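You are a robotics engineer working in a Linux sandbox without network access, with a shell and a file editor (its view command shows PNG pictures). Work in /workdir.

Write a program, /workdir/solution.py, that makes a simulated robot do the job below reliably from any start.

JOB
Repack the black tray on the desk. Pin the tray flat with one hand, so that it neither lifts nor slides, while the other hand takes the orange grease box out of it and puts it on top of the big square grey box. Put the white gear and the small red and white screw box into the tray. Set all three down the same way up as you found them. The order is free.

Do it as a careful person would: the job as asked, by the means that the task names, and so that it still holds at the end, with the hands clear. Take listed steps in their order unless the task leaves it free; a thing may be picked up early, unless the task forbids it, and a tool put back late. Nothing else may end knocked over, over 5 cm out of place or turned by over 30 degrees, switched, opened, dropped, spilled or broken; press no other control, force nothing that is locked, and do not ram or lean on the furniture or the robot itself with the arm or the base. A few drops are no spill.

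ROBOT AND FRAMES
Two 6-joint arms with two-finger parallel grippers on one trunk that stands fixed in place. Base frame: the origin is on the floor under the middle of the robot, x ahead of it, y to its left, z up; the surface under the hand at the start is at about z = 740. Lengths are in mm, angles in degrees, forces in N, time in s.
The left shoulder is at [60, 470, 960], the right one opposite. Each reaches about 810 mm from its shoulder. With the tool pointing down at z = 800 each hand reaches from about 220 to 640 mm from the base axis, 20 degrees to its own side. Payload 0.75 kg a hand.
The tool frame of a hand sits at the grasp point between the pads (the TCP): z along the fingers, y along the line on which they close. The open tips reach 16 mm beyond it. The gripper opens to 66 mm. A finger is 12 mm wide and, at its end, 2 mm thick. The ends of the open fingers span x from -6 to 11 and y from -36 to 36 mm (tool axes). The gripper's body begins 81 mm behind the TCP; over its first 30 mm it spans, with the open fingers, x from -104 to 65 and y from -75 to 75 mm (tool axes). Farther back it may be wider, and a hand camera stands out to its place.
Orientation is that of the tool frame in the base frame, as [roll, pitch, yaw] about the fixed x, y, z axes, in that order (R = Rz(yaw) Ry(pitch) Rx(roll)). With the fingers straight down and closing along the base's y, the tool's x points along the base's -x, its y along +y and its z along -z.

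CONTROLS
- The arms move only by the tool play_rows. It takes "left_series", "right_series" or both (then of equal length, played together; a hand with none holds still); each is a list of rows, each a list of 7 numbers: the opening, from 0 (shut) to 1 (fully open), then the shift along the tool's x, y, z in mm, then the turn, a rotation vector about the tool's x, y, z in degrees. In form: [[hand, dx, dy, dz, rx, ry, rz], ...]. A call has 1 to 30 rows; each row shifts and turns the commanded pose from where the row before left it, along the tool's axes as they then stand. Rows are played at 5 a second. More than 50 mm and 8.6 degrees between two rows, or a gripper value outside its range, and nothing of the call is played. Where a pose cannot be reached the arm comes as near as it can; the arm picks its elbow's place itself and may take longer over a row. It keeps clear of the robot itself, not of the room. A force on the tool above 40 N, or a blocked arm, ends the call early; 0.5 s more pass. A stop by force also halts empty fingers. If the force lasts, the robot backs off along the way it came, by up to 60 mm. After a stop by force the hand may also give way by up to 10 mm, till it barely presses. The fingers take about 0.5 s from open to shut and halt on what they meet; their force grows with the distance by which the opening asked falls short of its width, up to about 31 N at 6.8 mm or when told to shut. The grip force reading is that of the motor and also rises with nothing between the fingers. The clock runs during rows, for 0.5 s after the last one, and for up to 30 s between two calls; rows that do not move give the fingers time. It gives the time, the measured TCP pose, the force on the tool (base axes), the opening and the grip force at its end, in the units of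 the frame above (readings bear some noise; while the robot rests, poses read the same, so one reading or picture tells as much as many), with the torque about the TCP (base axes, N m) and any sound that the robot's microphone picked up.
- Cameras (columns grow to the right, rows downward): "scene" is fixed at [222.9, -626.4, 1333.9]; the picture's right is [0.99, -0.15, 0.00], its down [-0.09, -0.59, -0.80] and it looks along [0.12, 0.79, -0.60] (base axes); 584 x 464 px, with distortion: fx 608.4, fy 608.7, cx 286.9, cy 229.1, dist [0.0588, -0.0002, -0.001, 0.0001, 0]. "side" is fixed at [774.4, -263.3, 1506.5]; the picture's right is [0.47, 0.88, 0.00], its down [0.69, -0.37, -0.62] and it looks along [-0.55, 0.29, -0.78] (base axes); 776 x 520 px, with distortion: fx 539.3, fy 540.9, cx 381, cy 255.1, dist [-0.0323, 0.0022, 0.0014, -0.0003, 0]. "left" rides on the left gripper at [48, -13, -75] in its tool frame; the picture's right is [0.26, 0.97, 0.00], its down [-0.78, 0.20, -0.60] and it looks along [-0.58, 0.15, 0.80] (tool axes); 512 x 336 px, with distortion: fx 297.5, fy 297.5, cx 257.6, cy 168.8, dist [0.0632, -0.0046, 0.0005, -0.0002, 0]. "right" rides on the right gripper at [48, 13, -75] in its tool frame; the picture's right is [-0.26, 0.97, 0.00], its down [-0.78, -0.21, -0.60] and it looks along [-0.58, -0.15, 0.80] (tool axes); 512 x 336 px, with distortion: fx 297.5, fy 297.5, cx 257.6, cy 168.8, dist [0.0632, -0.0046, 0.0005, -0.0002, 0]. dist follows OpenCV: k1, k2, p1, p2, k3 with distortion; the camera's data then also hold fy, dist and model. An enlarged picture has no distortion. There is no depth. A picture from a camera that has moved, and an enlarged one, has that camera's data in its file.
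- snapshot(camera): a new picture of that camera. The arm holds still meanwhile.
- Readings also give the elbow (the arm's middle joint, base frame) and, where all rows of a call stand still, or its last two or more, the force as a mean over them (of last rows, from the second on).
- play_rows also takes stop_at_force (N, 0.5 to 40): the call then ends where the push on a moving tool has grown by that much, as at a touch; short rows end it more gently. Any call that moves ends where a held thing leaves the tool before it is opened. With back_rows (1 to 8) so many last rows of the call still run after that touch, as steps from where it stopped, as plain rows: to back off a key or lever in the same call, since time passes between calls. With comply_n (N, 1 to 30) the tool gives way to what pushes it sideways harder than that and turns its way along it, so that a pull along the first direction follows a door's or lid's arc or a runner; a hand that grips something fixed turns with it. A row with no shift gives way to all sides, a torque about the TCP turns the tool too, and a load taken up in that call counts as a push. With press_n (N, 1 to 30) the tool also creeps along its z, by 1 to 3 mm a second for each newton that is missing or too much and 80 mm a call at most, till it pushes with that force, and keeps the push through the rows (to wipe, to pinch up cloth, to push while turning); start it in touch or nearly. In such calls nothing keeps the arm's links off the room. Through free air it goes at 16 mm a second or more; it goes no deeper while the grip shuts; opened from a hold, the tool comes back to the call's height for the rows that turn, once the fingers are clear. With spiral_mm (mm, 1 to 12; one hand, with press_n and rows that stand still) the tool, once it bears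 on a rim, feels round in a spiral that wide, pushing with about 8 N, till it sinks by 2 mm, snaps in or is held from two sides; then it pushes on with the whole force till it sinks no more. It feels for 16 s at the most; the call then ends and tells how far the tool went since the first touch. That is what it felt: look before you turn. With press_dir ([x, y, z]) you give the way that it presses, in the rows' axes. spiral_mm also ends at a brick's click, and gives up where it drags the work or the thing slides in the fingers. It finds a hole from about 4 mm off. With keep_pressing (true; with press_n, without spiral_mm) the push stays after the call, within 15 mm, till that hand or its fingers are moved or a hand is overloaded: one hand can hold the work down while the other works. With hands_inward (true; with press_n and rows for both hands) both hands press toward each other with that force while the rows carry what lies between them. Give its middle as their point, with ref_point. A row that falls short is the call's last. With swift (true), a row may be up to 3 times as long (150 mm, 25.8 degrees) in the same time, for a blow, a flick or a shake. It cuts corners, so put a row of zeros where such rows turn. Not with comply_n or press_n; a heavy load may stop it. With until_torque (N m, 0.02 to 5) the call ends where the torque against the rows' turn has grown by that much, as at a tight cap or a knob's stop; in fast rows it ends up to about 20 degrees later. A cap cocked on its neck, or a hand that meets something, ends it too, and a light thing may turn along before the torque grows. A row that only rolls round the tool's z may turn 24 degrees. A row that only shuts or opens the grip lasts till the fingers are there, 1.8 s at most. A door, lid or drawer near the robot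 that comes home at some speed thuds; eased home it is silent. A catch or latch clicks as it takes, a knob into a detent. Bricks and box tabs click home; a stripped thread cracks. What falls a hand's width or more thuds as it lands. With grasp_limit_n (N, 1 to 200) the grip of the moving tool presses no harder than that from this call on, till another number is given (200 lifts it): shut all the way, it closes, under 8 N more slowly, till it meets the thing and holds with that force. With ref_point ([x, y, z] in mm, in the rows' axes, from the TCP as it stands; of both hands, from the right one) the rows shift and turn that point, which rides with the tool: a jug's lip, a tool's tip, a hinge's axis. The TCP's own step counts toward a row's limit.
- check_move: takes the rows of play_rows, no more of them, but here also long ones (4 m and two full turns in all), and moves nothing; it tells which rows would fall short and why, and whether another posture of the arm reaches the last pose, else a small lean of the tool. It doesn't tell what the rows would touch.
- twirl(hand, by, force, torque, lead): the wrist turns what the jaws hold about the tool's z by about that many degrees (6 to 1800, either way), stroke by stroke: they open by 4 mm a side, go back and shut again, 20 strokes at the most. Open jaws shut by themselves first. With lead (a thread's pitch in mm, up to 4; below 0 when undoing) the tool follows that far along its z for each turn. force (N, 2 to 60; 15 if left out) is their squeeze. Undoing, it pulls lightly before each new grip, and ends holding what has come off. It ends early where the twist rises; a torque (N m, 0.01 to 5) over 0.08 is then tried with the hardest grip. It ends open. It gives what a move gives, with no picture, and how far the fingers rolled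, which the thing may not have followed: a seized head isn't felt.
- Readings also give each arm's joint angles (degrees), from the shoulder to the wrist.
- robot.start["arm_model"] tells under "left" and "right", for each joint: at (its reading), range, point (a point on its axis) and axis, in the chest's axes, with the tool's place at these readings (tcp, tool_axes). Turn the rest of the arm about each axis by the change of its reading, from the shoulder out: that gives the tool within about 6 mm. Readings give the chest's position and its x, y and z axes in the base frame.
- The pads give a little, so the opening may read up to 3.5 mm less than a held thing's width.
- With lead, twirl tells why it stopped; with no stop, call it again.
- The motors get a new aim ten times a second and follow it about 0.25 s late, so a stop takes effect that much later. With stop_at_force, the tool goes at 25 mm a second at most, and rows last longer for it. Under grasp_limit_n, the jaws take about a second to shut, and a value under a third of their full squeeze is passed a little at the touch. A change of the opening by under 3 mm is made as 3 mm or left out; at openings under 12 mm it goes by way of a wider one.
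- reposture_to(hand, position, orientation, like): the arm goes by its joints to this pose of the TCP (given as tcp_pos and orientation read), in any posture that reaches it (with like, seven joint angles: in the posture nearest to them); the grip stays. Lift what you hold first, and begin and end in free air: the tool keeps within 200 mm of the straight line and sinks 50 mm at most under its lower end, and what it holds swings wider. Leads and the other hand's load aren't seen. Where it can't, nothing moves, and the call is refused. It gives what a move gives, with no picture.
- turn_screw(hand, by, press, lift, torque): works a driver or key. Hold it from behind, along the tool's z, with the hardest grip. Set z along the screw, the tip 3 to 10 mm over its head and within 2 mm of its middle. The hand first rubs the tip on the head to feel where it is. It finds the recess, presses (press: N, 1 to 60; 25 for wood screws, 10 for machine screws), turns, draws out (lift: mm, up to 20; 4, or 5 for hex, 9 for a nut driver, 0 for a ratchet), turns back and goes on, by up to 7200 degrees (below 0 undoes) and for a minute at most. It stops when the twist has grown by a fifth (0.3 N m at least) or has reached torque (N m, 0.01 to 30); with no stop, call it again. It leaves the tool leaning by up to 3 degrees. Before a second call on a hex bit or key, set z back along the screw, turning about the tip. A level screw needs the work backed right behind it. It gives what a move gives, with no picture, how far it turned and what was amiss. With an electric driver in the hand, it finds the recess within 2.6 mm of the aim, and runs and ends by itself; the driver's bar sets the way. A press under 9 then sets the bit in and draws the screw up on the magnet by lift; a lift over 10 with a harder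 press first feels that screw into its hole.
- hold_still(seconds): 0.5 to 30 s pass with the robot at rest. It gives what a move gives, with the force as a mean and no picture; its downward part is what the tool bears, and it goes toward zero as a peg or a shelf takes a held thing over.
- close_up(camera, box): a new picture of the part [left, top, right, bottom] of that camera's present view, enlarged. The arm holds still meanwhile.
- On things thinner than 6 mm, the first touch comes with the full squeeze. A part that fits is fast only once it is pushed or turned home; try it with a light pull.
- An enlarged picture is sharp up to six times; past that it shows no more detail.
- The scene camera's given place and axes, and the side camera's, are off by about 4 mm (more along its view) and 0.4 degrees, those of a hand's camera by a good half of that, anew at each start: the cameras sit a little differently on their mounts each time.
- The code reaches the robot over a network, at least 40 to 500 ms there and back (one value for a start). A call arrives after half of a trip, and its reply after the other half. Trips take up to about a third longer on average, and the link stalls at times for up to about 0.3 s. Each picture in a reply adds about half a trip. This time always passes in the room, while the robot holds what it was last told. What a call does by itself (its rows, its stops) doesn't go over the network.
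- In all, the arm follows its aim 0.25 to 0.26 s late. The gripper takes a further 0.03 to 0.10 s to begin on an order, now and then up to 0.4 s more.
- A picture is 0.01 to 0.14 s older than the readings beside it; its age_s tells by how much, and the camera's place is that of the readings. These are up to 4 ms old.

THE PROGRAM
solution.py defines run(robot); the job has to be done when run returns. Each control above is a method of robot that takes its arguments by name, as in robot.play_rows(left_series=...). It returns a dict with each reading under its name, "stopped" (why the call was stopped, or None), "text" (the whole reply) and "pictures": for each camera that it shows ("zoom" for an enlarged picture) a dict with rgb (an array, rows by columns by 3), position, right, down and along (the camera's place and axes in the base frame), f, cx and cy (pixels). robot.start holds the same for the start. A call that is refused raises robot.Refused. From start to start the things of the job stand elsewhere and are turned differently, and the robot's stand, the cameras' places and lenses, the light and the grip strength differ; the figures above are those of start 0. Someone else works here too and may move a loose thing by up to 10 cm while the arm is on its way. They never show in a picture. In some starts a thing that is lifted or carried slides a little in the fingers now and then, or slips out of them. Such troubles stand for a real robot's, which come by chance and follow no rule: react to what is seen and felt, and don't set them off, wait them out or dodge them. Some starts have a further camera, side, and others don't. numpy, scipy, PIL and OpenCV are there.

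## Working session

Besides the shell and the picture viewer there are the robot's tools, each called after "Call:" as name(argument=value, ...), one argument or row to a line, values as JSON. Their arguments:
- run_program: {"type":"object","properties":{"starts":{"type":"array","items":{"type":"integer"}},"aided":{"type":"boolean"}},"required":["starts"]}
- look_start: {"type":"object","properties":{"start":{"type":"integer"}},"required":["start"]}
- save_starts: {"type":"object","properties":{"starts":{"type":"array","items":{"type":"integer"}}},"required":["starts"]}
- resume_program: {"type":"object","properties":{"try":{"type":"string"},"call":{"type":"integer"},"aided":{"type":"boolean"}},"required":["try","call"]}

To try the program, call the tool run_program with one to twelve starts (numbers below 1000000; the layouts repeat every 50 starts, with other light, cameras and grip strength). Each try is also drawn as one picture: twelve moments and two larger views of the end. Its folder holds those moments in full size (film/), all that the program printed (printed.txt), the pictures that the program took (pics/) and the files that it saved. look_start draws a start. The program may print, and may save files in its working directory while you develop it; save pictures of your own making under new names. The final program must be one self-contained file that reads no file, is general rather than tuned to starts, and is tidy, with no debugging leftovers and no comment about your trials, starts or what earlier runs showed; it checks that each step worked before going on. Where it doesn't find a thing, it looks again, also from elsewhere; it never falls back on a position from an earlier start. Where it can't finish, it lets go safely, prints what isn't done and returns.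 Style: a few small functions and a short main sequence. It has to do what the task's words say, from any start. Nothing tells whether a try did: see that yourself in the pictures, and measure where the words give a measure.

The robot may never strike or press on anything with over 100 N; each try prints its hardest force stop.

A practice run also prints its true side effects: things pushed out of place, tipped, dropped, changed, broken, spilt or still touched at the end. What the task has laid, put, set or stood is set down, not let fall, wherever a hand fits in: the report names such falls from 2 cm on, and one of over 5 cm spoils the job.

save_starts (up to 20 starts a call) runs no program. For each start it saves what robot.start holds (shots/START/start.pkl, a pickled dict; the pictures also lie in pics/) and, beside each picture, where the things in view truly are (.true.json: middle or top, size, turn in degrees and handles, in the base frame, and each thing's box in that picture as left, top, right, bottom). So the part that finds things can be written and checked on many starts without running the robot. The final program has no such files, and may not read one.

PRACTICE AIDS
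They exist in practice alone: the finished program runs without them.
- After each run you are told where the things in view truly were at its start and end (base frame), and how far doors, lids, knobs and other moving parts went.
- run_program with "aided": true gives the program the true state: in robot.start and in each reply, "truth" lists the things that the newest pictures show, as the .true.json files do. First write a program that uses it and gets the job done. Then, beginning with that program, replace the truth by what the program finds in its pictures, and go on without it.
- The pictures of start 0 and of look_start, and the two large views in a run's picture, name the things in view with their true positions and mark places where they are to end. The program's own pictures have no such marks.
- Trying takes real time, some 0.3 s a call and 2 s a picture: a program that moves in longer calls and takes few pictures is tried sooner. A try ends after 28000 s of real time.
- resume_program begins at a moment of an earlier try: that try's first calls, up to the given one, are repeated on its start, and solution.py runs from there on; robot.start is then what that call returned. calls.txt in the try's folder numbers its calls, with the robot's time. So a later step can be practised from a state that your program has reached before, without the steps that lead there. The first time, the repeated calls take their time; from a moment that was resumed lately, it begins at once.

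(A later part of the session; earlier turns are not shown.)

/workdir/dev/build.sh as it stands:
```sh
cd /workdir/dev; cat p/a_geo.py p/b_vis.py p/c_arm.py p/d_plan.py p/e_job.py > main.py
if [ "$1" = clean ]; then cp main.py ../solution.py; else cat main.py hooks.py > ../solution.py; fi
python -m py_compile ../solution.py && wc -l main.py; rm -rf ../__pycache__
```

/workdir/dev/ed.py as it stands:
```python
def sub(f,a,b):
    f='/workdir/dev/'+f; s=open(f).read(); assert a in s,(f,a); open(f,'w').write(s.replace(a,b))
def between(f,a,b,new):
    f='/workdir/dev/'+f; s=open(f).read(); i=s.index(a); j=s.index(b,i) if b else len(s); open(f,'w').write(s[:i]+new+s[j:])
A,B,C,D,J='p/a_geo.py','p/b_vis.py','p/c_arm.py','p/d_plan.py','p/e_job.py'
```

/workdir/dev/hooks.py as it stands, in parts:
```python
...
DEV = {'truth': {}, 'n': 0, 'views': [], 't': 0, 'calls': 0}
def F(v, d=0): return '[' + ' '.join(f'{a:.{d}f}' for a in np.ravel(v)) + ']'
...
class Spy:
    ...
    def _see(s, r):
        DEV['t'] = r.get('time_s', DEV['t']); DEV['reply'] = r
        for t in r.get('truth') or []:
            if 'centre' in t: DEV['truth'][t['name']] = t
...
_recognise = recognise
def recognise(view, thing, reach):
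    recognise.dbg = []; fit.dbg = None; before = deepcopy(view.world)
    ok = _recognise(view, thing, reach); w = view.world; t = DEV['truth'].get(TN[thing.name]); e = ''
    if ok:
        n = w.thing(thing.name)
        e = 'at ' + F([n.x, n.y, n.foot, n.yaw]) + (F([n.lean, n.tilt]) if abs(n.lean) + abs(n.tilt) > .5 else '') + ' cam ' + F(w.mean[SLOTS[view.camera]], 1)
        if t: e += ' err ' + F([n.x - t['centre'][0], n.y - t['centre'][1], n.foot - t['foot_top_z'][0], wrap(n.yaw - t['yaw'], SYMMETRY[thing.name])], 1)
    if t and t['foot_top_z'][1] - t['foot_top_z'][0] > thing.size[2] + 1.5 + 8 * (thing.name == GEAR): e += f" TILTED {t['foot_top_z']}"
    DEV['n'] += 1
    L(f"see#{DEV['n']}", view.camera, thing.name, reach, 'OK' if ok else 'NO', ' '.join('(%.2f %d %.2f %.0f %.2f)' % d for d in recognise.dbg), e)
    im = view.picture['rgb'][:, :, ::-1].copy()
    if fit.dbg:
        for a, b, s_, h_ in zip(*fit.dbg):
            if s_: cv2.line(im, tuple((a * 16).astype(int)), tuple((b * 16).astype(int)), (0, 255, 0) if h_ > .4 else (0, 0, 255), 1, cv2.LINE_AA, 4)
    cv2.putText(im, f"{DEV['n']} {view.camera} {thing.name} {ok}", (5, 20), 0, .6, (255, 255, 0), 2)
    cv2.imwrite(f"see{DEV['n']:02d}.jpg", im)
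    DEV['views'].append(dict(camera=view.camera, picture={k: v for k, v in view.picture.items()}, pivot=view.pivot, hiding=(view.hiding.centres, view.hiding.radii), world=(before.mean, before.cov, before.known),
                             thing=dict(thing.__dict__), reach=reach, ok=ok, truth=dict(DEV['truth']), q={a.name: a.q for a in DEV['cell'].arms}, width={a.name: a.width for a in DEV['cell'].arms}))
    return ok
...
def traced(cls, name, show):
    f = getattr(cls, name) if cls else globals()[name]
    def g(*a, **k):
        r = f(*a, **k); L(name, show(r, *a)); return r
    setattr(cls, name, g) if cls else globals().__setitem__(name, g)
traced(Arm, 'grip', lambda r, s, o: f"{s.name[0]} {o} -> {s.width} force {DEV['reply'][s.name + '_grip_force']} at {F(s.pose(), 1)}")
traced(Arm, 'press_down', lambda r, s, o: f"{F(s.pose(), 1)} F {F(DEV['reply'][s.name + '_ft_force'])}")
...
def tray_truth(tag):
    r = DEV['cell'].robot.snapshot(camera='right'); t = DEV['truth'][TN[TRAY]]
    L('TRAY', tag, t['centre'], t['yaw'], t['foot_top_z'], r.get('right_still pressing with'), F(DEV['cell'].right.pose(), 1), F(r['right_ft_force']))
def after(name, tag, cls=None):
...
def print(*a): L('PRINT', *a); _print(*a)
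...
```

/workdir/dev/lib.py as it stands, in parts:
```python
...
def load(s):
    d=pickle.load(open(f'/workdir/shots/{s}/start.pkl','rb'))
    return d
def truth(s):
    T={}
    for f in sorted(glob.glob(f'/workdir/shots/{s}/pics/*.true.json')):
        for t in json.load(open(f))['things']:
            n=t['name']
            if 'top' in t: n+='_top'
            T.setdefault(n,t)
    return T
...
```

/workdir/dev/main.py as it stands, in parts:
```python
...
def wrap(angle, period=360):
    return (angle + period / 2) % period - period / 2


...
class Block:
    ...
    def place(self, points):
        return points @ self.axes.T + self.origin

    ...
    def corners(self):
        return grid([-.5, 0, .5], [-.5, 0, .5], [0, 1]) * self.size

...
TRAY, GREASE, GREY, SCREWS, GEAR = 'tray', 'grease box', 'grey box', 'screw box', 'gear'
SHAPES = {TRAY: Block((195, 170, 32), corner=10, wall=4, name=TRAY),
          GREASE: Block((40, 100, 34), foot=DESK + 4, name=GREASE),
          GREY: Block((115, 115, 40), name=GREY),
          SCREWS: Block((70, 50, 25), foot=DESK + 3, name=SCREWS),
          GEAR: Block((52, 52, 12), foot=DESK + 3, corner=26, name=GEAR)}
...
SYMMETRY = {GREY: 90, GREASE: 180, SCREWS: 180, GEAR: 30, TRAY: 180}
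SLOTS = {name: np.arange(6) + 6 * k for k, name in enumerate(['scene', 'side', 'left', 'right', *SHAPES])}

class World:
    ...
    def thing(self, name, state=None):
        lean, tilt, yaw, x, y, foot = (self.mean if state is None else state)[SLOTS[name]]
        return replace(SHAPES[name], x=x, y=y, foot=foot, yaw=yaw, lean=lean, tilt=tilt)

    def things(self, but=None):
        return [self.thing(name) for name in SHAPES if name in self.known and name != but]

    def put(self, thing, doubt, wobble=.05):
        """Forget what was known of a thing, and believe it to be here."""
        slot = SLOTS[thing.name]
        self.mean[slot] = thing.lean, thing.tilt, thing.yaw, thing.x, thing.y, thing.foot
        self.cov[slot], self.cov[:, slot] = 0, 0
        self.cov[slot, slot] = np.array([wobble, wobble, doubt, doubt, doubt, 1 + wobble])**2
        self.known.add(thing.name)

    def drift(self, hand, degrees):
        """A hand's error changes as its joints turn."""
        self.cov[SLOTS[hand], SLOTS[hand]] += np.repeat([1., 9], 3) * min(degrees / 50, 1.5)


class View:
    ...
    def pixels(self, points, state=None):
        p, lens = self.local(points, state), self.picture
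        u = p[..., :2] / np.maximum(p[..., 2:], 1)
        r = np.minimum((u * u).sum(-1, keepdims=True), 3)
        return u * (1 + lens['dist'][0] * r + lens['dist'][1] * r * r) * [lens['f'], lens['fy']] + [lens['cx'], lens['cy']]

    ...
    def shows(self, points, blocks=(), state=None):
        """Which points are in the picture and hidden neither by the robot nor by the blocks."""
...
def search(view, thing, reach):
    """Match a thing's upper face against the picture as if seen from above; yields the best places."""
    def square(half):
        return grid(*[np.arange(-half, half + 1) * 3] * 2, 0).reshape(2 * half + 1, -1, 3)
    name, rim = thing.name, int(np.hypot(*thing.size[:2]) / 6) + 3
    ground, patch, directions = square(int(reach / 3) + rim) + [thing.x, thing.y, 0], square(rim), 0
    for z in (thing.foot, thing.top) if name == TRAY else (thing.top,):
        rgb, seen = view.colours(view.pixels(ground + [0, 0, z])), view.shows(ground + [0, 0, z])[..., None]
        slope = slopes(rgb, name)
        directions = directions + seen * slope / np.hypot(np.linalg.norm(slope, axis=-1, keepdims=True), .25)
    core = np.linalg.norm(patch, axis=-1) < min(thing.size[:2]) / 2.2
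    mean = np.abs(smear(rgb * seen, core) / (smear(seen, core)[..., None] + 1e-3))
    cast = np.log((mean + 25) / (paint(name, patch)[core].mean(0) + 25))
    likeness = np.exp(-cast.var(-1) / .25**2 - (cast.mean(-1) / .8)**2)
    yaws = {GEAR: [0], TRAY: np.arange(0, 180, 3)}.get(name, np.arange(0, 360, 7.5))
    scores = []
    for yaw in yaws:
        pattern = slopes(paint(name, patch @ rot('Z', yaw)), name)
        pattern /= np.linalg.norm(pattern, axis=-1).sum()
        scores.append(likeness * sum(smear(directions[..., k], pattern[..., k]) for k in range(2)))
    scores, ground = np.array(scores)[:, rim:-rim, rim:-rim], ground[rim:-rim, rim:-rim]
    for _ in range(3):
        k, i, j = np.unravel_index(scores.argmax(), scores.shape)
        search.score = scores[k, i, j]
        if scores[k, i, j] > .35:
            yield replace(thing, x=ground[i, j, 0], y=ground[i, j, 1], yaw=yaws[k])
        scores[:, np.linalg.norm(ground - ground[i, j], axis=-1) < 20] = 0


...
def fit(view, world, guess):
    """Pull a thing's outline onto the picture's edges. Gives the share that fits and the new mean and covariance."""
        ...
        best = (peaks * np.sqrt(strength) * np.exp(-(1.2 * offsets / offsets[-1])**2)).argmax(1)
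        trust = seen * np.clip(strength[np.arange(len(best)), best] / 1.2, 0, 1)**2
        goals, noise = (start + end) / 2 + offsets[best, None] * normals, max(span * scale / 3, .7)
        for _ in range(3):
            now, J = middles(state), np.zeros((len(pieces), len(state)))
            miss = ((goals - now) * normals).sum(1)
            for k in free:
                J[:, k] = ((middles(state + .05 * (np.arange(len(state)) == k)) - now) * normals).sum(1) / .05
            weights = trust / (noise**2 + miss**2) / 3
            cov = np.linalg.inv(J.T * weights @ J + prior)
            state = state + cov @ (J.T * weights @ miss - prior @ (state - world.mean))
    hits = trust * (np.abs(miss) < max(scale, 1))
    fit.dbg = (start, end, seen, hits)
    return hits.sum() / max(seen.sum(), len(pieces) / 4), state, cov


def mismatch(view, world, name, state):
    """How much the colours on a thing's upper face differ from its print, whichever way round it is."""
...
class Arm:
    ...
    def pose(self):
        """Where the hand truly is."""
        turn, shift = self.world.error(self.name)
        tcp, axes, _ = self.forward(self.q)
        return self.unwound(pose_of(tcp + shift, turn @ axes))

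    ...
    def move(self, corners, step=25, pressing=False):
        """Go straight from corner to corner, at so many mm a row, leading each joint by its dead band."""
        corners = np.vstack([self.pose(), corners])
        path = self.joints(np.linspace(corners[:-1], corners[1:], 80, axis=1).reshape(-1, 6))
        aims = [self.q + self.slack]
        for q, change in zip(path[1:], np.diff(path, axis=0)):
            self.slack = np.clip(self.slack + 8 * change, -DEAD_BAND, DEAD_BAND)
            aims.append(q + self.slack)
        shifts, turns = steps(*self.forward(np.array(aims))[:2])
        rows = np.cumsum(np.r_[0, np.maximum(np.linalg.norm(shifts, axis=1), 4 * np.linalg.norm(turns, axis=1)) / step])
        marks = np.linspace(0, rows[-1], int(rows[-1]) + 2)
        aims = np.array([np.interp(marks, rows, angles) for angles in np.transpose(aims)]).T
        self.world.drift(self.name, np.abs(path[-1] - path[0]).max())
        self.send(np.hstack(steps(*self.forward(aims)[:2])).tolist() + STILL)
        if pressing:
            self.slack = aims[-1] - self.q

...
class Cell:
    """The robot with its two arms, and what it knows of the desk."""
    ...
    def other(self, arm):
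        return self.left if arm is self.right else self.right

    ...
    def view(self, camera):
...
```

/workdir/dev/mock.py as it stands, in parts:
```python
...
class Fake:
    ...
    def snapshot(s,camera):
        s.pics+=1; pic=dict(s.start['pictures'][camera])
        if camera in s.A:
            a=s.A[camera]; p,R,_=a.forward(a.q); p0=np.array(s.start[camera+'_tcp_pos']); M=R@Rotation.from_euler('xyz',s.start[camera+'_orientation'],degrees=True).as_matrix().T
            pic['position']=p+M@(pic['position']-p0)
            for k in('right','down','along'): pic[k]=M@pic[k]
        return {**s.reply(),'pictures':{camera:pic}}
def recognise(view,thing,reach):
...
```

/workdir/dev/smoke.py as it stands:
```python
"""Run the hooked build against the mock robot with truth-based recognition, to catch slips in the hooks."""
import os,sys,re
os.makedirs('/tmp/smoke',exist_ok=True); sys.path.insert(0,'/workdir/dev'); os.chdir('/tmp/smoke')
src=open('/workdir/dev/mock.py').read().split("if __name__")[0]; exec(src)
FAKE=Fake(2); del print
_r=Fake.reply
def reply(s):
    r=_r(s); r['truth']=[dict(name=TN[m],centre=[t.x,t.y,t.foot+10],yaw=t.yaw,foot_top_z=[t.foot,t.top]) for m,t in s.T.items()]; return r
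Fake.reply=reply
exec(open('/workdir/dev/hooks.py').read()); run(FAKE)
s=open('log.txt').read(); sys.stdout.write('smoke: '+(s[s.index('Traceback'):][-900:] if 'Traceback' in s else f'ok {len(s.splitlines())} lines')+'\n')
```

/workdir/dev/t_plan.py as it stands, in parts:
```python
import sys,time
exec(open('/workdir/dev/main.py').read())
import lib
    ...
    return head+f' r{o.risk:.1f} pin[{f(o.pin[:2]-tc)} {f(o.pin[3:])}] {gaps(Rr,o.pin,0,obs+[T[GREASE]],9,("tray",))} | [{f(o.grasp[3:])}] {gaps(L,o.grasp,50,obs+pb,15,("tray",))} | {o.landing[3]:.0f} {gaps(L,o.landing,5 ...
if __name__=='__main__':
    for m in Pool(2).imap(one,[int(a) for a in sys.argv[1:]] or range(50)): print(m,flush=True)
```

Call:
run_program(
  starts=[7,32],
  aided=true,
)

```text
start 7: the program ran to its end; ended at 14 s after 7 calls; force stops 0; side effects: none; picture: runs/013_start7/film.png
truly, at the start (base frame, mm): tool tray middle [490.0, 117.0, 756.0], turned -90.0 degrees; grease box middle [480.0, 55.0, 761.0], turned -90.0 degrees; hotend box middle [305.0, 106.0, 760.0], turned -87.0 degrees; printed gear middle [412.0, -157.0, 753.0], turned 95.0 degrees; tool tray top [490.0, 117.0, 744.0], turned -90.0 degrees; screw box middle [326.0, -65.0, 755.0], turned -72.0 degrees; bodkin middle [450.0, -14.0, 747.0], turned 5.0 degrees; printer door middle [425.0, 410.0, 1046.0], turned to 0.0 degrees (shut 0.0, open 115.0); desk vise crank middle [610.0, -324.0, 933.0], turned to 0.0 degrees (shut 0.0, open 360.0); decanter middle [685.0, 76.0, 999.0], turned -75.0 degrees; printer stop button middle [424.0, 405.0, 821.0], slid to -0.0 (shut 0.0, open 3.0); ruler middle [530.0, -55.0, 745.0], turned -86.0 degrees; decanter stopper middle [685.0, 78.0,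 1104.0], turned -75.0 degrees; whisky glass middle [649.0, 46.0, 799.0], turned -90.0 degrees; whisky stand middle [685.0, 76.0, 822.0], turned -90.0 degrees; printer start button middle [424.0, 445.0, 821.0], slid to -0.0 (shut 0.0, open 3.0)
truly, at the end (base frame, mm): tool tray middle [490.0, 117.0, 756.0], turned -90.0 degrees; grease box middle [480.0, 55.0, 761.0], turned -90.0 degrees; hotend box middle [305.0, 106.0, 760.0], turned -87.0 degrees; printed gear middle [412.0, -157.0, 753.0], turned 95.0 degrees; tool tray top [490.0, 117.0, 744.0], turned -90.0 degrees; screw box middle [326.0, -65.0, 755.0], turned -72.0 degrees; bodkin middle [450.0, -14.0, 747.0], turned 5.0 degrees; ruler middle [530.0, -55.0, 745.0], turned -86.0 degrees; plush cat middle [387.0, -561.0, 853.0], turned -90.0 degrees; printer door middle [425.0, 410.0, 1046.0], turned to 0.0 degrees (shut 0.0, open 115.0); desk vise crank middle [610.0, -324.0, 933.0], turned to 0.0 degrees (shut 0.0, open 360.0); printer start button middle [424.0, 445.0, 821.0], slid to -0.0 (shut 0.0, open 3.0); whisky glass middle [649.0, 46.0, 799.0], turned -90.0 degrees; decanter middle [685.0, 76.0, 999.0], turned -75.0 degrees; desk vise cam lever middle [626.0, -357.0, 904.0], turned to -0.0 degrees (shut 0.0, open 70.0); bead head hook middle [626.0, -414.0, 927.0], turned -90.0 degrees
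truly, parts that move: printer door turns from 0 (shut) to 115 (open) degrees: 0 at the start, 0 to 0 on the way, 0 at the end; desk vise crank turns from 0 (shut) to 360 (open) degrees: 0 at the start, 0 to 0 on the way, 0 at the end; printer stop button slides from 0 (shut) to 3 (open) mm: -0 at the start, -0 to -0 on the way, -0 at the end; printer start button slides from 0 (shut) to 3 (open) mm: -0 at the start, -0 to -0 on the way, -0 at the end; printer model dial turns from -60 (shut) to 60 (open) degrees: -60 at the start, -60 to -60 on the way, -60 at the end; printer power switch turns from -18 (shut) to 18 (open) degrees: -18 at the start, -18 to -18 on the way, -18 at the end; printer heated bed slides from 0 (shut) to 252 (open) mm: -0 at the start, -0 to -0 on the way, -0 at the end; desk vise cam lever turns from 0 (shut) to 70 (open) degrees: -0 at the start, -0 to -0 on the way, -0 at the end
['reply'][s.name + '_grip_force']} at {F(s.pose(), 1)}")
                                                                              ~~~~~~~~~~~~^^^^^^^^^^^^^^^^^^^^^^^^
KeyError: 'left_grip_force'

start 32: the program ran to its end; ended at 14 s after 7 calls; force stops 0; side effects: none; picture: runs/013_start32/film.png
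truly, at the start (base frame, mm): tool tray middle [540.0, 67.0, 756.0], turned -90.0 degrees; grease box middle [530.0, 5.0, 761.0], turned -90.0 degrees; hotend box middle [338.0, 158.0, 760.0], turned -169.0 degrees; printed gear middle [407.0, -196.0, 753.0], turned 180.0 degrees; tool tray top [540.0, 67.0, 744.0], turned -90.0 degrees; screw box middle [382.0, -75.0, 755.0], turned 95.0 degrees; printer door middle [475.0, 360.0, 1046.0], turned to 0.0 degrees (shut 0.0, open 115.0); bodkin middle [500.0, -64.0, 747.0], turned 5.0 degrees; desk vise crank middle [660.0, -374.0, 933.0], turned to 0.0 degrees (shut 0.0, open 360.0); printer start button middle [474.0, 395.0, 821.0], slid to -0.0 (shut 0.0, open 3.0); ruler middle [580.0, -105.0, 745.0], turned -86.0 degrees; desk vise cam lever middle [676.0, -407.0, 904.0], turned to -0.0 degrees (shut 0.0, open 70.0); build plate middle [644.0, 375.0, 916.0], turned -90.0 degrees; decanter middle [735.0, 26.0, 999.0], turned -75.0 degrees; plush cat middle [437.0, -611.0, 853.0], turned -90.0 degrees; bead head hook middle [676.0, -464.0, 927.0], turned -90.0 degrees
truly, at the end (base frame, mm): tool tray middle [540.0, 67.0, 756.0], turned -90.0 degrees; grease box middle [530.0, 5.0, 761.0], turned -90.0 degrees; hotend box middle [338.0, 158.0, 760.0], turned -169.0 degrees; printed gear middle [407.0, -196.0, 753.0], turned 180.0 degrees; tool tray top [540.0, 67.0, 744.0], turned -90.0 degrees; screw box middle [382.0, -75.0, 755.0], turned 95.0 degrees; bodkin middle [500.0, -64.0, 747.0], turned 5.0 degrees; printer stop button middle [474.0, 355.0, 821.0], slid to -0.0 (shut 0.0, open 3.0); printer door middle [475.0, 360.0, 1046.0], turned to 0.0 degrees (shut 0.0, open 115.0); printer start button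 middle [474.0, 395.0, 821.0], slid to -0.0 (shut 0.0, open 3.0); plush cat middle [437.0, -611.0, 853.0], turned -90.0 degrees; ruler middle [580.0, -105.0, 745.0], turned -86.0 degrees; printer model dial middle [463.0, 460.0, 818.0], turned to -60.0 degrees (shut -60.0, open 60.0); desk vise crank middle [660.0, -374.0, 933.0], turned to 0.0 degrees (shut 0.0, open 360.0)
truly, parts that move: printer door turns from 0 (shut) to 115 (open) degrees: 0 at the start, 0 to 0 on the way, 0 at the end; desk vise crank turns from 0 (shut) to 360 (open) degrees: 0 at the start, 0 to 0 on the way, 0 at the end; printer start button slides from 0 (shut) to 3 (open) mm: -0 at the start, -0 to -0 on the way, -0 at the end; desk vise cam lever turns from 0 (shut) to 70 (open) degrees: -0 at the start, -0 to -0 on the way, -0 at the end; printer stop button slides from 0 (shut) to 3 (open) mm: -0 at the start, -0 to -0 on the way, -0 at the end; printer model dial turns from -60 (shut) to 60 (open) degrees: -60 at the start, -60 to -60 on the way, -60 at the end; printer power switch turns from -18 (shut) to 18 (open) degrees: -18 at the start, -18 to -18 on the way, -18 at the end
['reply'][s.name + '_grip_force']} at {F(s.pose(), 1)}")
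                                                                              ~~~~~~~~~~~~^^^^^^^^^^^^^^^^^^^^^^^^
KeyError: 'left_grip_force'
```

```bash
cd /workdir/dev; python - <<'E'
from ed import *
sub('hooks.py',"DEV['reply'] = r","DEV['reply'] = {**DEV.get('reply', {}), **r}; DEV['last'] = r")
sub('hooks.py',"r = DEV['cell'].robot.snapshot(camera='right'); t =","r = DEV['last']; DEV['cell'].robot.snapshot(camera='right'); t =")
sub('hooks.py',"F(r['right_ft_force']))","F(DEV['reply']['right_ft_force']), 'pic', DEV['calls']); DEV['views'].append(dict(tag=tag, picture=dict(DEV['last']['pictures']['right']), world=deepcopy((DEV['cell'].world.mean, DEV['cell'].world.cov, DEV['cell'].world.known)), truth=dict(DEV['truth']), q={a.name: a.q for a in DEV['cell'].arms}, width={a.name: a.width for a in DEV['cell'].arms}))")
sub('hooks.py',"traced(Arm, 'grip', lambda r, s, o: f\"{s.name[0]} {o} -> {s.width} force {DEV['reply'][s.name + '_grip_force']} at {F(s.pose(), 1)}\")","traced(Arm, 'grip', lambda r, s, o: f\"{s.name[0]} {o} -> {s.width} force {DEV['reply'][s.name + '_grip_force']}\")")
sub('mock.py',"return {**s.reply(),'pictures':{camera:pic}}","return {'pictures':{camera:pic},'truth':s.reply().get('truth')}")
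E
sh build.sh; export OMP_NUM_THREADS=1 OPENBLAS_NUM_THREADS=1; time python smoke.py; grep see ../runs/013_start*/log.txt | cut -c20-200
```

```text
949 main.py
smoke: ok 106 lines
/log.txt:  1     0 see#1 scene grey box 330 OK (0.72 1 0.98 0 0.08) at [337 163 740 191] cam [0.2 0.1 -0.0 -0.0 -0.1 0.5] err [-1.3 4.7 -0.0 0.4]
/log.txt:  1     0 see#2 scene screw box 330 OK (0.87 1 0.97 0 0.09) at [381 -72 743 96] cam [0.2 0.1 0.0 -0.0 -0.1 0.5] err [-0.7 3.3 0.0 0.5]
/log.txt:  1     0 see#3 scene grease box 330 OK (0.87 1 0.78 0 0.08) at [529 8 744 270] cam [0.1 0.2 -0.0 -0.0 -0.1 0.4] err [-1.4 2.7 0.1 0.4]
/log.txt:  1     0 see#4 scene gear 330 OK (0.87 1 0.89 0 0.09) at [405 -194 743 3] cam [0.1 0.2 -0.0 0.0 -0.1 -0.6] err [-1.7 2.1 0.2 3.3]
/log.txt:  7    14 see#5 left tray 330 OK (0.91 1 0.78 2 0.21) at [545 89 740 86] cam [-0.8 2.2 0.5 0.3 0.4 7.5] err [5.1 21.7 -0.2 -3.8]
log.txt:  1     0 see#1 scene grey box 330 OK (0.82 1 1.00 0 0.08) at [317 101 740 273] cam [-0.0 0.1 -0.0 0.0 -0.0 0.9] err [11.8 -5.2 -0.1 -0.2]
log.txt:  1     0 see#2 scene screw box 330 OK (0.90 1 1.00 0 0.09) at [335 -71 743 287] cam [-0.0 0.1 -0.0 0.0 -0.0 0.9] err [9.1 -6.2 0.0 -0.5]
log.txt:  1     0 see#3 scene grease box 330 OK (0.91 1 0.96 0 0.06) at [490 46 744 269] cam [0.0 0.2 -0.0 0.1 -0.0 0.5] err [9.7 -8.5 0.1 -0.9]
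log.txt:  1     0 see#4 scene gear 330 OK (0.91 1 0.94 0 0.06) at [417 -164 743 8] cam [0.0 0.3 -0.0 0.1 -0.0 -0.1] err [5.0 -7.1 0.2 2.6]
log.txt:  7    13 see#5 left tray 330 OK (0.97 1 0.51 1 0.20) (0.94 1 0.60 5 0.19) (0.70 1 0.80 4 0.21) at [480 168 740 90] cam [5.0 1.1 -0.1 -0.4 -0.2 9.2] err [-9.9 51.3 -0.2 -0.5
real	0m8.387s
user	0m7.970s
sys	0m0.290s
```

Call:
run_program(
  starts=[7],
  aided=true,
)

```text
start 7: the program ran to its end; ended at 215 s after 82 calls; force stops 0; side effects: none; picture: runs/014_start7/film.png
truly, at the start (base frame, mm): tool tray middle [490.0, 117.0, 756.0], turned -90.0 degrees; grease box middle [480.0, 55.0, 761.0], turned -90.0 degrees; hotend box middle [305.0, 106.0, 760.0], turned -87.0 degrees; printed gear middle [412.0, -157.0, 753.0], turned 95.0 degrees; tool tray top [490.0, 117.0, 744.0], turned -90.0 degrees; screw box middle [326.0, -65.0, 755.0], turned -72.0 degrees; bodkin middle [450.0, -14.0, 747.0], turned 5.0 degrees; printer door middle [425.0, 410.0, 1046.0], turned to 0.0 degrees (shut 0.0, open 115.0); desk vise crank middle [610.0, -324.0, 933.0], turned to 0.0 degrees (shut 0.0, open 360.0); decanter middle [685.0, 76.0, 999.0], turned -75.0 degrees; printer stop button middle [424.0, 405.0, 821.0], slid to -0.0 (shut 0.0, open 3.0); ruler middle [530.0, -55.0, 745.0], turned -86.0 degrees; decanter stopper middle [685.0, 78.0, 1104.0], turned -75.0 degrees; whisky glass middle [649.0, 46.0, 799.0], turned -90.0 degrees; whisky stand middle [685.0, 76.0, 822.0], turned -90.0 degrees; printer start button middle [424.0, 445.0, 821.0], slid to -0.0 (shut 0.0, open 3.0)
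truly, at the end (base frame, mm): tool tray middle [490.0, 117.0, 756.0], turned -90.0 degrees; grease box middle [480.0, 55.0, 761.0], turned -90.0 degrees; hotend box middle [305.0, 106.0, 760.0], turned -87.0 degrees; printed gear middle [412.0, -157.0, 753.0], turned 95.0 degrees; tool tray top [490.0, 117.0, 744.0], turned -90.0 degrees; screw box middle [326.0, -65.0, 755.0], turned -72.0 degrees; printer door middle [425.0, 410.0, 1046.0], turned to 0.0 degrees (shut 0.0, open 115.0); printer stop button middle [424.0, 405.0, 821.0], slid to -0.0 (shut 0.0, open 3.0); printer start button middle [424.0, 445.0, 821.0], slid to -0.0 (shut 0.0, open 3.0); printer model dial middle [413.0, 510.0, 818.0], turned to -60.0 degrees (shut -60.0, open 60.0); plush cat middle [387.0, -561.0, 853.0], turned -90.0 degrees; printer power switch middle [419.0, 575.0, 819.0], turned to -18.0 degrees (shut -18.0, open 18.0); build plate middle [594.0, 425.0, 916.0], turned -90.0 degrees; desk vise crank middle [610.0, -324.0, 933.0], turned to 0.0 degrees (shut 0.0, open 360.0); printer heated bed middle [627.0, 425.0, 908.0], slid to -0.0 (shut 0.0, open 252.0); desk vise cam lever middle [626.0, -357.0, 904.0], turned to -0.0 degrees (shut 0.0, open 70.0)
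truly, parts that move: printer door turns from 0 (shut) to 115 (open) degrees: 0 at the start, 0 to 0 on the way, 0 at the end; desk vise crank turns from 0 (shut) to 360 (open) degrees: 0 at the start, 0 to 0 on the way, 0 at the end; printer stop button slides from 0 (shut) to 3 (open) mm: -0 at the start, -0 to -0 on the way, -0 at the end; printer start button slides from 0 (shut) to 3 (open) mm: -0 at the start, -0 to -0 on the way, -0 at the end; printer model dial turns from -60 (shut) to 60 (open) degrees: -60 at the start, -60 to -60 on the way, -60 at the end; printer power switch turns from -18 (shut) to 18 (open) degrees: -18 at the start, -18 to -18 on the way, -18 at the end; printer heated bed slides from 0 (shut) to 252 (open) mm: -0 at the start, -0 to -0 on the way, -0 at the end; desk vise cam lever turns from 0 (shut) to 70 (open) degrees: -0 at the start, -0 to -0 on the way, -0 at the end
the left hand cannot see the grey box
the fingers missed the tray
no clear way for the right hand
no clear way for the right hand
no clear way for the right hand
no clear way for the right hand
no clear way for the right hand
no clear way for the right hand
no clear way for the right hand
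```

```bash
cd /workdir/runs/014_start7; grep -v move log.txt | sed -n 5,22p | cut -c1-230; cd ../../dev; python - <<'E'
import cv2,numpy as np
ims=[cv2.imread(f'/workdir/runs/{d}/see{n:02d}.jpg') for d,n in [('014_start7',5),('013_start32',5),('014_start7',6),('014_start7',7)]]
cv2.imwrite('v.png',np.vstack([np.hstack([cv2.resize(i,(768,504)) for i in ims[k:k+2]]) for k in(0,2)]))
E
```

```text
  7    13 see#5 left tray 330 OK (0.97 1 0.52 1 0.20) (0.93 1 0.56 5 0.19) (0.69 1 0.81 4 0.21) at [480 169 740 89] cam [5.2 1.0 -0.1 -0.3 -0.2 8.5] err [-10.1 51.8 -0.2 -0.6]
  7    13 grip l 66.0 -> 65.9 force 0.0
  9    17 see#6 left grey box 130 NO (0.61 0 0.68 6 0.18) (0.61 1 0.63 2 0.18) (0.42 0 0.37 17 0.27) (0.42 1 0.46 0 0.28) (0.35 0 0.45 2 0.39) (0.35 1 0.41 1 0.39) 
 10    17 see#7 scene grey box 0 OK (0.00 0 0.98 0 0.09) at [314 101 740 273] cam [0.0 0.4 -0.0 0.1 -0.0 0.9] err [8.7 -5.4 -0.4 -0.3]
 10    17 grip l 66.0 -> 65.9 force 0.1
 12    19 see#8 left grey box 130 NO (0.64 0 0.69 6 0.18) (0.64 1 0.63 2 0.19) (0.42 0 0.42 17 0.28) (0.42 1 0.48 0 0.29) (0.38 0 0.43 3 0.40) (0.38 1 0.42 1 0.40) 
 13    19 see#9 scene grey box 0 OK (0.00 0 0.99 0 0.09) at [313 101 740 273] cam [0.0 0.4 -0.0 0.1 -0.0 1.6] err [8.4 -5.3 -0.4 -0.3]
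 13    19 PRINT the left hand cannot see the grey box
 13    19 grip l 66.0 -> 65.9 force 0.1
 13    19 grip r 66.0 -> 65.9 force 0.0
 13    19 grip l 66.0 -> 65.9 force 0.1
 15    21 see#10 left grey box 130 OK (0.63 0 0.58 18 0.08) (0.63 1 0.69 17 0.08) at [298 104 741 273] cam [6.1 0.5 -0.2 -0.2 -0.3 -4.8] err [-7.1 -1.9 0.9 0.3]
 16    25 grip r 66.0 -> 65.9 force 0.0
 18    30 see#11 right grease box 130 OK (0.88 0 0.69 6 0.08) at [482 50 744 269] cam [1.0 3.1 -4.9 5.5 -2.8 7.1] err [2.4 -5.1 -0.0 -0.6]
 18    30 plan_pinned 5.4 pin [401 83 781 200 -42 -31] grasp [494 51 778 -181 5 7] land [297 116 815 -87 0 7]
 19    35 grip r 0 -> 0.0 force 20.6
 23    44 TRAY hover [490.0, 117.0, 756.0] -90.0 [740.0, 772.0] None [405.5 81.3 819.9 195.0 -39.1 -28.1] [-8 -9 8] pic 23
 24    45 press {'right_mean force': [-8.18, -9.8, 8.73], 'right_still pressing with': 8}
```

View /workdir/dev/v.png

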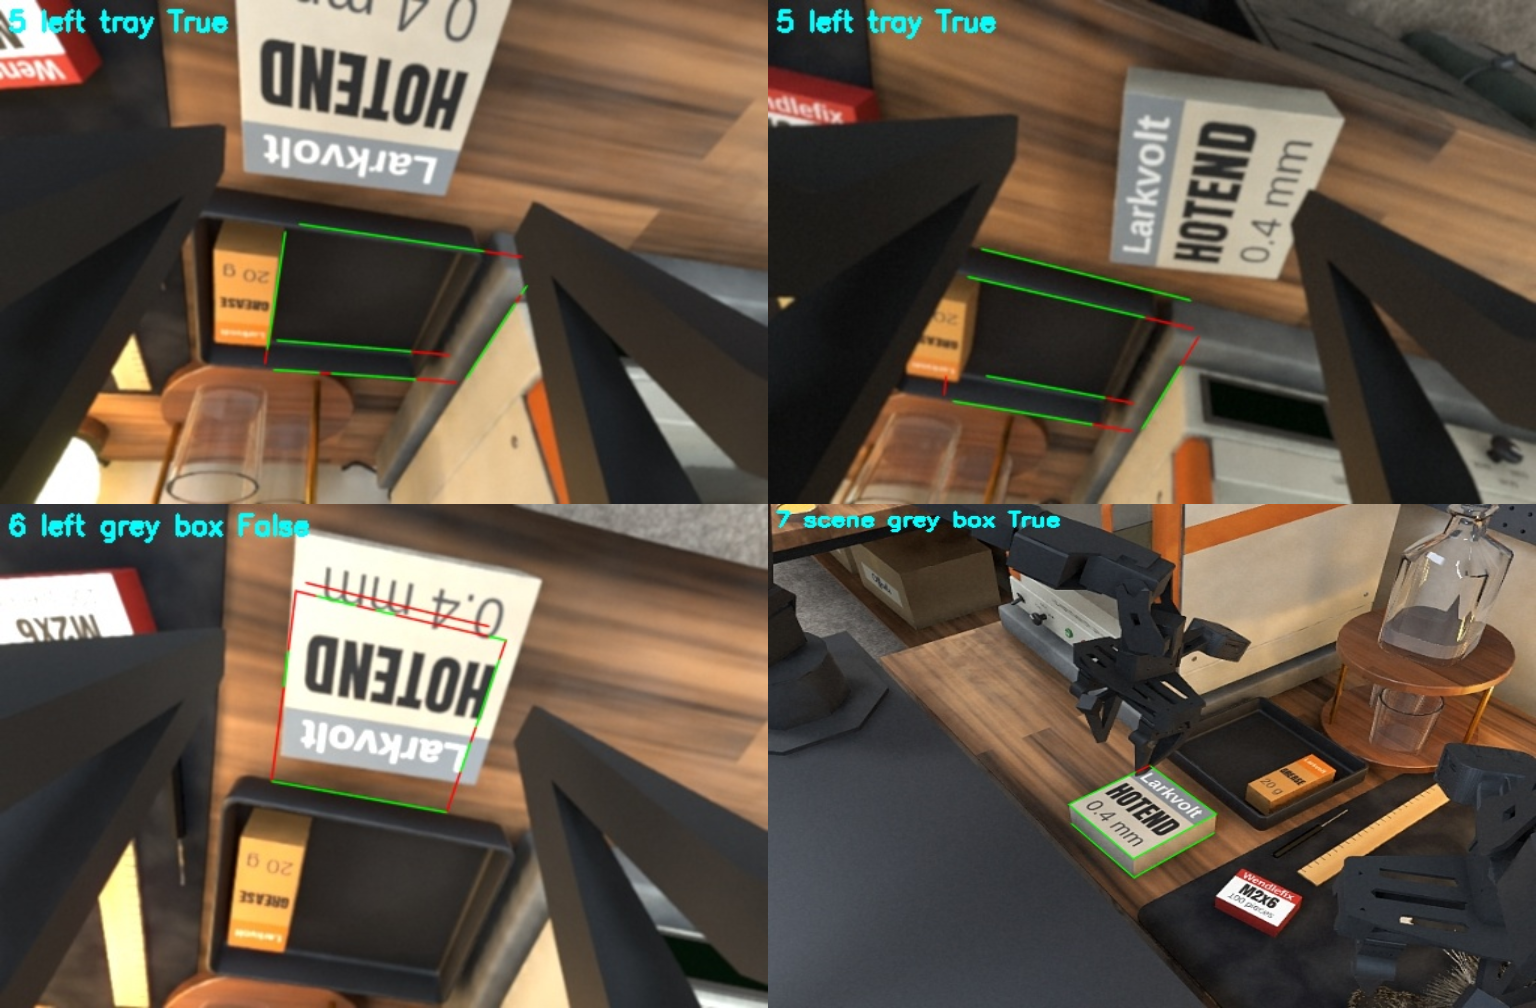

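```bash
cd /workdir/dev; python - <<'E'
from ed import *
between(B,"def recognise(",None,'''def suppositions(view, guess):
    """Beliefs to start a fit from: the thing stands where it did, it was moved, the hand's error has changed."""
    for moved, changed in ((False, False), (True, False), (False, True)):
        if moved or guess.name in view.world.known:
            belief = deepcopy(view.world)
            if moved:
                belief.put(guess, 40)
            if changed and view.camera in HANDS:
                belief.drift(view.camera, 300)
            yield belief


def recognise(view, thing, reach):
    """Look for a thing within reach of where it is thought to be, and take in what the picture tells."""
    world, name, best = view.world, thing.name, (.7, None)
    for guess in search(view, thing, reach) if reach else [thing]:
        for rank, belief in enumerate(suppositions(view, guess)):
            turns = (0, 10, 20) if name == GEAR else (0,)
            share, mean, cov = max((fit(view, belief, replace(guess, yaw=guess.yaw + turn)) for turn in turns), key=lambda f: f[0])
            surprise = (mean - belief.mean) @ np.linalg.solve(belief.cov, mean - belief.mean)
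            wrong = mismatch(view, belief, name, mean)
            recognise.dbg.append((getattr(search, 'score', 0) if reach else 0, rank, share, surprise, wrong))
            if share - .05 * rank > best[0] and surprise < 30 and wrong < (.3 if name == TRAY else .15):
                best = share - .05 * rank, (mean, cov, belief.known); recognise.fit = fit.dbg
            if best[0] > .88:
                break
        if best[0] > .82:
            break
    if best[1]:
        world.mean, world.cov, world.known = best[1]
    return bool(best[1])
''')
sub(B,"SLOTS = {name: np.arange(6) + 6 * k for k, name in enumerate(['scene', 'side', 'left', 'right', *SHAPES])}","HANDS = 'left', 'right'\nSLOTS = {name: np.arange(6) + 6 * k for k, name in enumerate(['scene', 'side', *HANDS, *SHAPES])}")
sub(B,"min(degrees / 50, 1.5)","degrees / 50")
sub(C,"np.abs(path[-1] - path[0]).max())","min(np.abs(path[-1] - path[0]).max(), 75))")
sub(B,"for rank, belief in enumerate(suppositions(view, guess)):","for rank, belief in enumerate(suppositions(view, guess)):")
sub(B,"weights = trust / (noise**2 + miss**2) / 3","weights = trust / (noise**2 + miss**2) / (30 if name == TRAY else 3)")
sub(B,"view.shows(ground + [0, 0, z])[..., None]","view.shows(ground + [0, 0, z], others)[..., None]")
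sub(B,"    for z in (thing.foot, thing.top)","    others = [replace(other, size=np.add(other.size, 8)) for other in view.world.things(name) if name == TRAY]\n    for z in (thing.foot, thing.top)")
sub('hooks.py',"    if fit.dbg:\n        for a, b, s_, h_ in zip(*fit.dbg):","    if fit.dbg:\n        for a, b, s_, h_ in zip(*(recognise.fit if ok else fit.dbg)):")
E
cat > t_start.py <<'E'
import sys,time
exec(open('/workdir/dev/main.py').read())
import lib
from multiprocessing import Pool
cv2.setNumThreads(1)
TN={TRAY:'tool tray',GREASE:'grease box',GREY:'hotend box',SCREWS:'screw box',GEAR:'printed gear'}
def one(n):
    class R:
        start=lib.load(n)
        def snapshot(camera): return {'pictures':R.start['pictures']}
    c=Cell(R); tr=lib.truth(n); w=c.world; out=f'{n:2d}'
    def rec(v,t,reach):
        recognise.dbg=[]; t0=time.time(); ok=recognise(v,t,reach); g=w.thing(t.name); T=tr[TN[t.name]]
        d=np.array([g.x,g.y])-T['centre'][:2]; G=w.thing(GREASE); d0=np.array([G.x,G.y])-tr[TN[GREASE]]['centre'][:2]
        return ok,f' {v.camera[:2]}:{t.name[:5]} '+('' if ok else 'NO ')+' '.join('%.2f/%.2f'%(x[2],x[4]) for x in recognise.dbg[:3])+(f' e{np.linalg.norm(d-d0):.0f},{wrap(g.yaw-T["yaw"],SYMMETRY[t.name]):.0f}' if ok and t.name==TRAY else '')
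    v=c.view('scene')
    for m in (GREY,SCREWS,GREASE,GEAR):
        ok,s=rec(v,replace(SHAPES[m],x=420,y=60),330)
        if not ok: out+=s
    if GREASE not in w.known: return out
    g=w.thing(GREASE); keep=deepcopy((w.mean,w.cov,w.known))
    out+=rec(v,replace(SHAPES[TRAY],x=g.x,y=g.y),80)[1]
    for cam in HANDS:
        w.mean,w.cov,w.known=deepcopy(keep); v=c.view(cam); k=0
        for m in (GREY,SCREWS,GREASE):
            t=w.thing(m)
            if m in w.known and v.shows(t.place(t.corners()[1::2])).mean()>.6:
                ok,s=rec(v,t,45); k+=ok
                if not ok: out+=s
        g=w.thing(GREASE); t=replace(SHAPES[TRAY],x=tr[TN[TRAY]]['centre'][0],y=tr[TN[TRAY]]['centre'][1],yaw=90)
        if k and v.shows(t.place(t.corners())).mean()>.6: out+=f' |{k}'+rec(v,replace(SHAPES[TRAY],x=g.x,y=g.y),80)[1]
    return out
if __name__=='__main__':
    for m in Pool(2).imap(one,[int(a) for a in sys.argv[1:]] or range(30)): print(m,flush=True)
E
sh build.sh; export OMP_NUM_THREADS=1 OPENBLAS_NUM_THREADS=1; time python t_start.py
```

```text
965 main.py
 0 sc:tray NO 0.64/0.14 0.60/0.16 0.58/0.18 |1 le:tray 0.94/0.10 e14,-0
 1 sc:tray NO 
 2 sc:tray NO 0.63/0.23 0.55/0.22 0.42/0.39 le:greas NO 
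 3 sc:gear NO 0.64/0.16 0.08/1.00 0.25/1.00 sc:tray NO 0.34/0.28 0.22/0.28 0.16/0.28
 4 sc:grey  NO 0.85/0.19 0.44/0.21 0.56/0.23 sc:tray NO 0.51/0.30 0.57/0.29 0.35/0.31
 5 sc:tray 0.73/0.25 0.25/0.30 0.14/0.30 e9,-0 |1 le:tray 0.81/0.09 0.79/0.08 0.57/0.08 e13,-1
 6 sc:greas NO 0.92/0.25 0.82/0.38 0.34/0.32
 7 sc:tray 0.36/0.11 0.55/0.12 0.71/0.13 e13,89
 8 sc:grey  NO 0.98/0.15 0.51/0.26 0.38/0.34 sc:tray 0.83/0.20 e3,-0
 9 sc:tray 0.73/0.28 0.42/0.31 0.65/0.31 e10,-0 |1 le:tray 0.86/0.12 e12,-1
10 sc:tray NO 0.48/0.14 0.31/0.13 0.45/0.15
11 sc:tray 0.86/0.16 e3,0 |1 le:tray 0.90/0.10 e16,-0
12 sc:tray 0.71/0.17 0.24/0.26 0.57/0.20 e9,-0 |2 le:tray NO 0.30/0.10 0.48/0.12 0.62/0.11
13 sc:tray 0.83/0.19 e2,-0
14 sc:tray NO 0.50/0.18 0.40/0.17 0.56/0.18
15 sc:tray NO 0.32/0.12 0.52/0.18 0.44/0.14
16 sc:tray 0.74/0.24 0.54/0.32 0.41/0.32 e2,-1
17 sc:tray NO 0.56/0.25 0.59/0.26 0.25/0.28
18 sc:tray 0.80/0.09 0.42/0.10 0.74/0.10 e9,-1
19 sc:tray NO 0.59/0.21 0.38/0.19 0.34/0.34
20 sc:tray NO 0.31/0.40
21 sc:tray 0.50/0.12 0.74/0.13 0.37/0.17 e11,0 le:greas NO 
22 sc:tray 0.91/0.16 e3,1
23 sc:tray NO 0.54/0.14 0.39/0.17 0.52/0.17
24 sc:tray NO 0.30/0.30 0.53/0.29 0.35/0.32
25 sc:tray NO 0.33/0.31 0.29/0.32 0.30/0.31 |1 le:tray 0.83/0.11 e18,0
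26 sc:tray 0.79/0.23 0.86/0.24 e4,-0
27 sc:tray 0.79/0.14 0.59/0.13 0.57/0.17 e1,1 |1 le:tray 0.39/0.19 0.57/0.18 0.70/0.22 e19,1
28 sc:gear NO 0.57/0.11 0.17/1.00 0.29/1.00 sc:tray 0.73/0.28 0.85/0.27 e9,0 |1 le:tray 0.81/0.10 0.90/0.10 e10,0
29 sc:gear NO 0.70/0.33 0.08/1.00 0.25/1.00 sc:tray 0.80/0.14 0.64/0.19 0.37/0.23 e3,-1
real	1m9.941s
user	1m53.290s
sys	0m7.933s
```

```bash
cd /workdir/dev; cat > t_dbg.py <<'E'
exec(open('/workdir/dev/t_start.py').read().split('def one')[0])
ims=[]
for n,cam in [(11,'left'),(0,'left'),(25,'left'),(9,'scene'),(18,'scene'),(14,'scene')]:
    class R:
        start=lib.load(n)
        def snapshot(camera): return {'pictures':R.start['pictures']}
    c=Cell(R); tr=lib.truth(n); w=c.world; recognise.dbg=[]
    T={m:replace(SHAPES[m],x=tr[k]['centre'][0],y=tr[k]['centre'][1],yaw=tr[k]['yaw']) for m,k in TN.items()}
    for m in (GREY,SCREWS,GREASE): w.put(T[m],.4)
    v=c.view(cam); oks=[recognise(v,T[m],45) for m in (GREASE,GREY,SCREWS)]
    t=T[TRAY]; u=v.pixels(t.place(t.corners())); lo=u.min(0)-10; hi=u.max(0)+10; k=500/(hi-lo).max()
    M=np.array([[k,0,-k*lo[0]],[0,k,-k*lo[1]]]); im=cv2.warpAffine(v.picture['rgb'][:,:,::-1],M,(500,440),flags=cv2.INTER_CUBIC); im=(255*(im/255.)**.55).astype(np.uint8)
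    for ins,z,col in [(0,32,(0,255,0)),(4,32,(0,255,255)),(0,0,(0,0,255)),(4,4,(255,100,0))]:
        a,b=97.5-ins,85-ins; P=np.array([[a,b,z],[-a,b,z],[-a,-b,z],[a,-b,z],[a,b,z]]); P=np.linspace(P[:-1],P[1:],14,axis=1).reshape(-1,3)
        for p in (v.pixels(t.place(P))-lo)*k: cv2.circle(im,tuple((p*4).astype(int)),4,col,-1,cv2.LINE_AA,2)
    ims.append(im); print(n,oks)
cv2.imwrite('v.png',np.vstack([np.hstack(ims[:3]),np.hstack(ims[3:])]))
E
python t_dbg.py
```

```text
11 [False, True, False]
0 [False, True, False]
25 [False, True, False]
9 [True, True, True]
18 [True, True, True]
14 [True, True, True]
```

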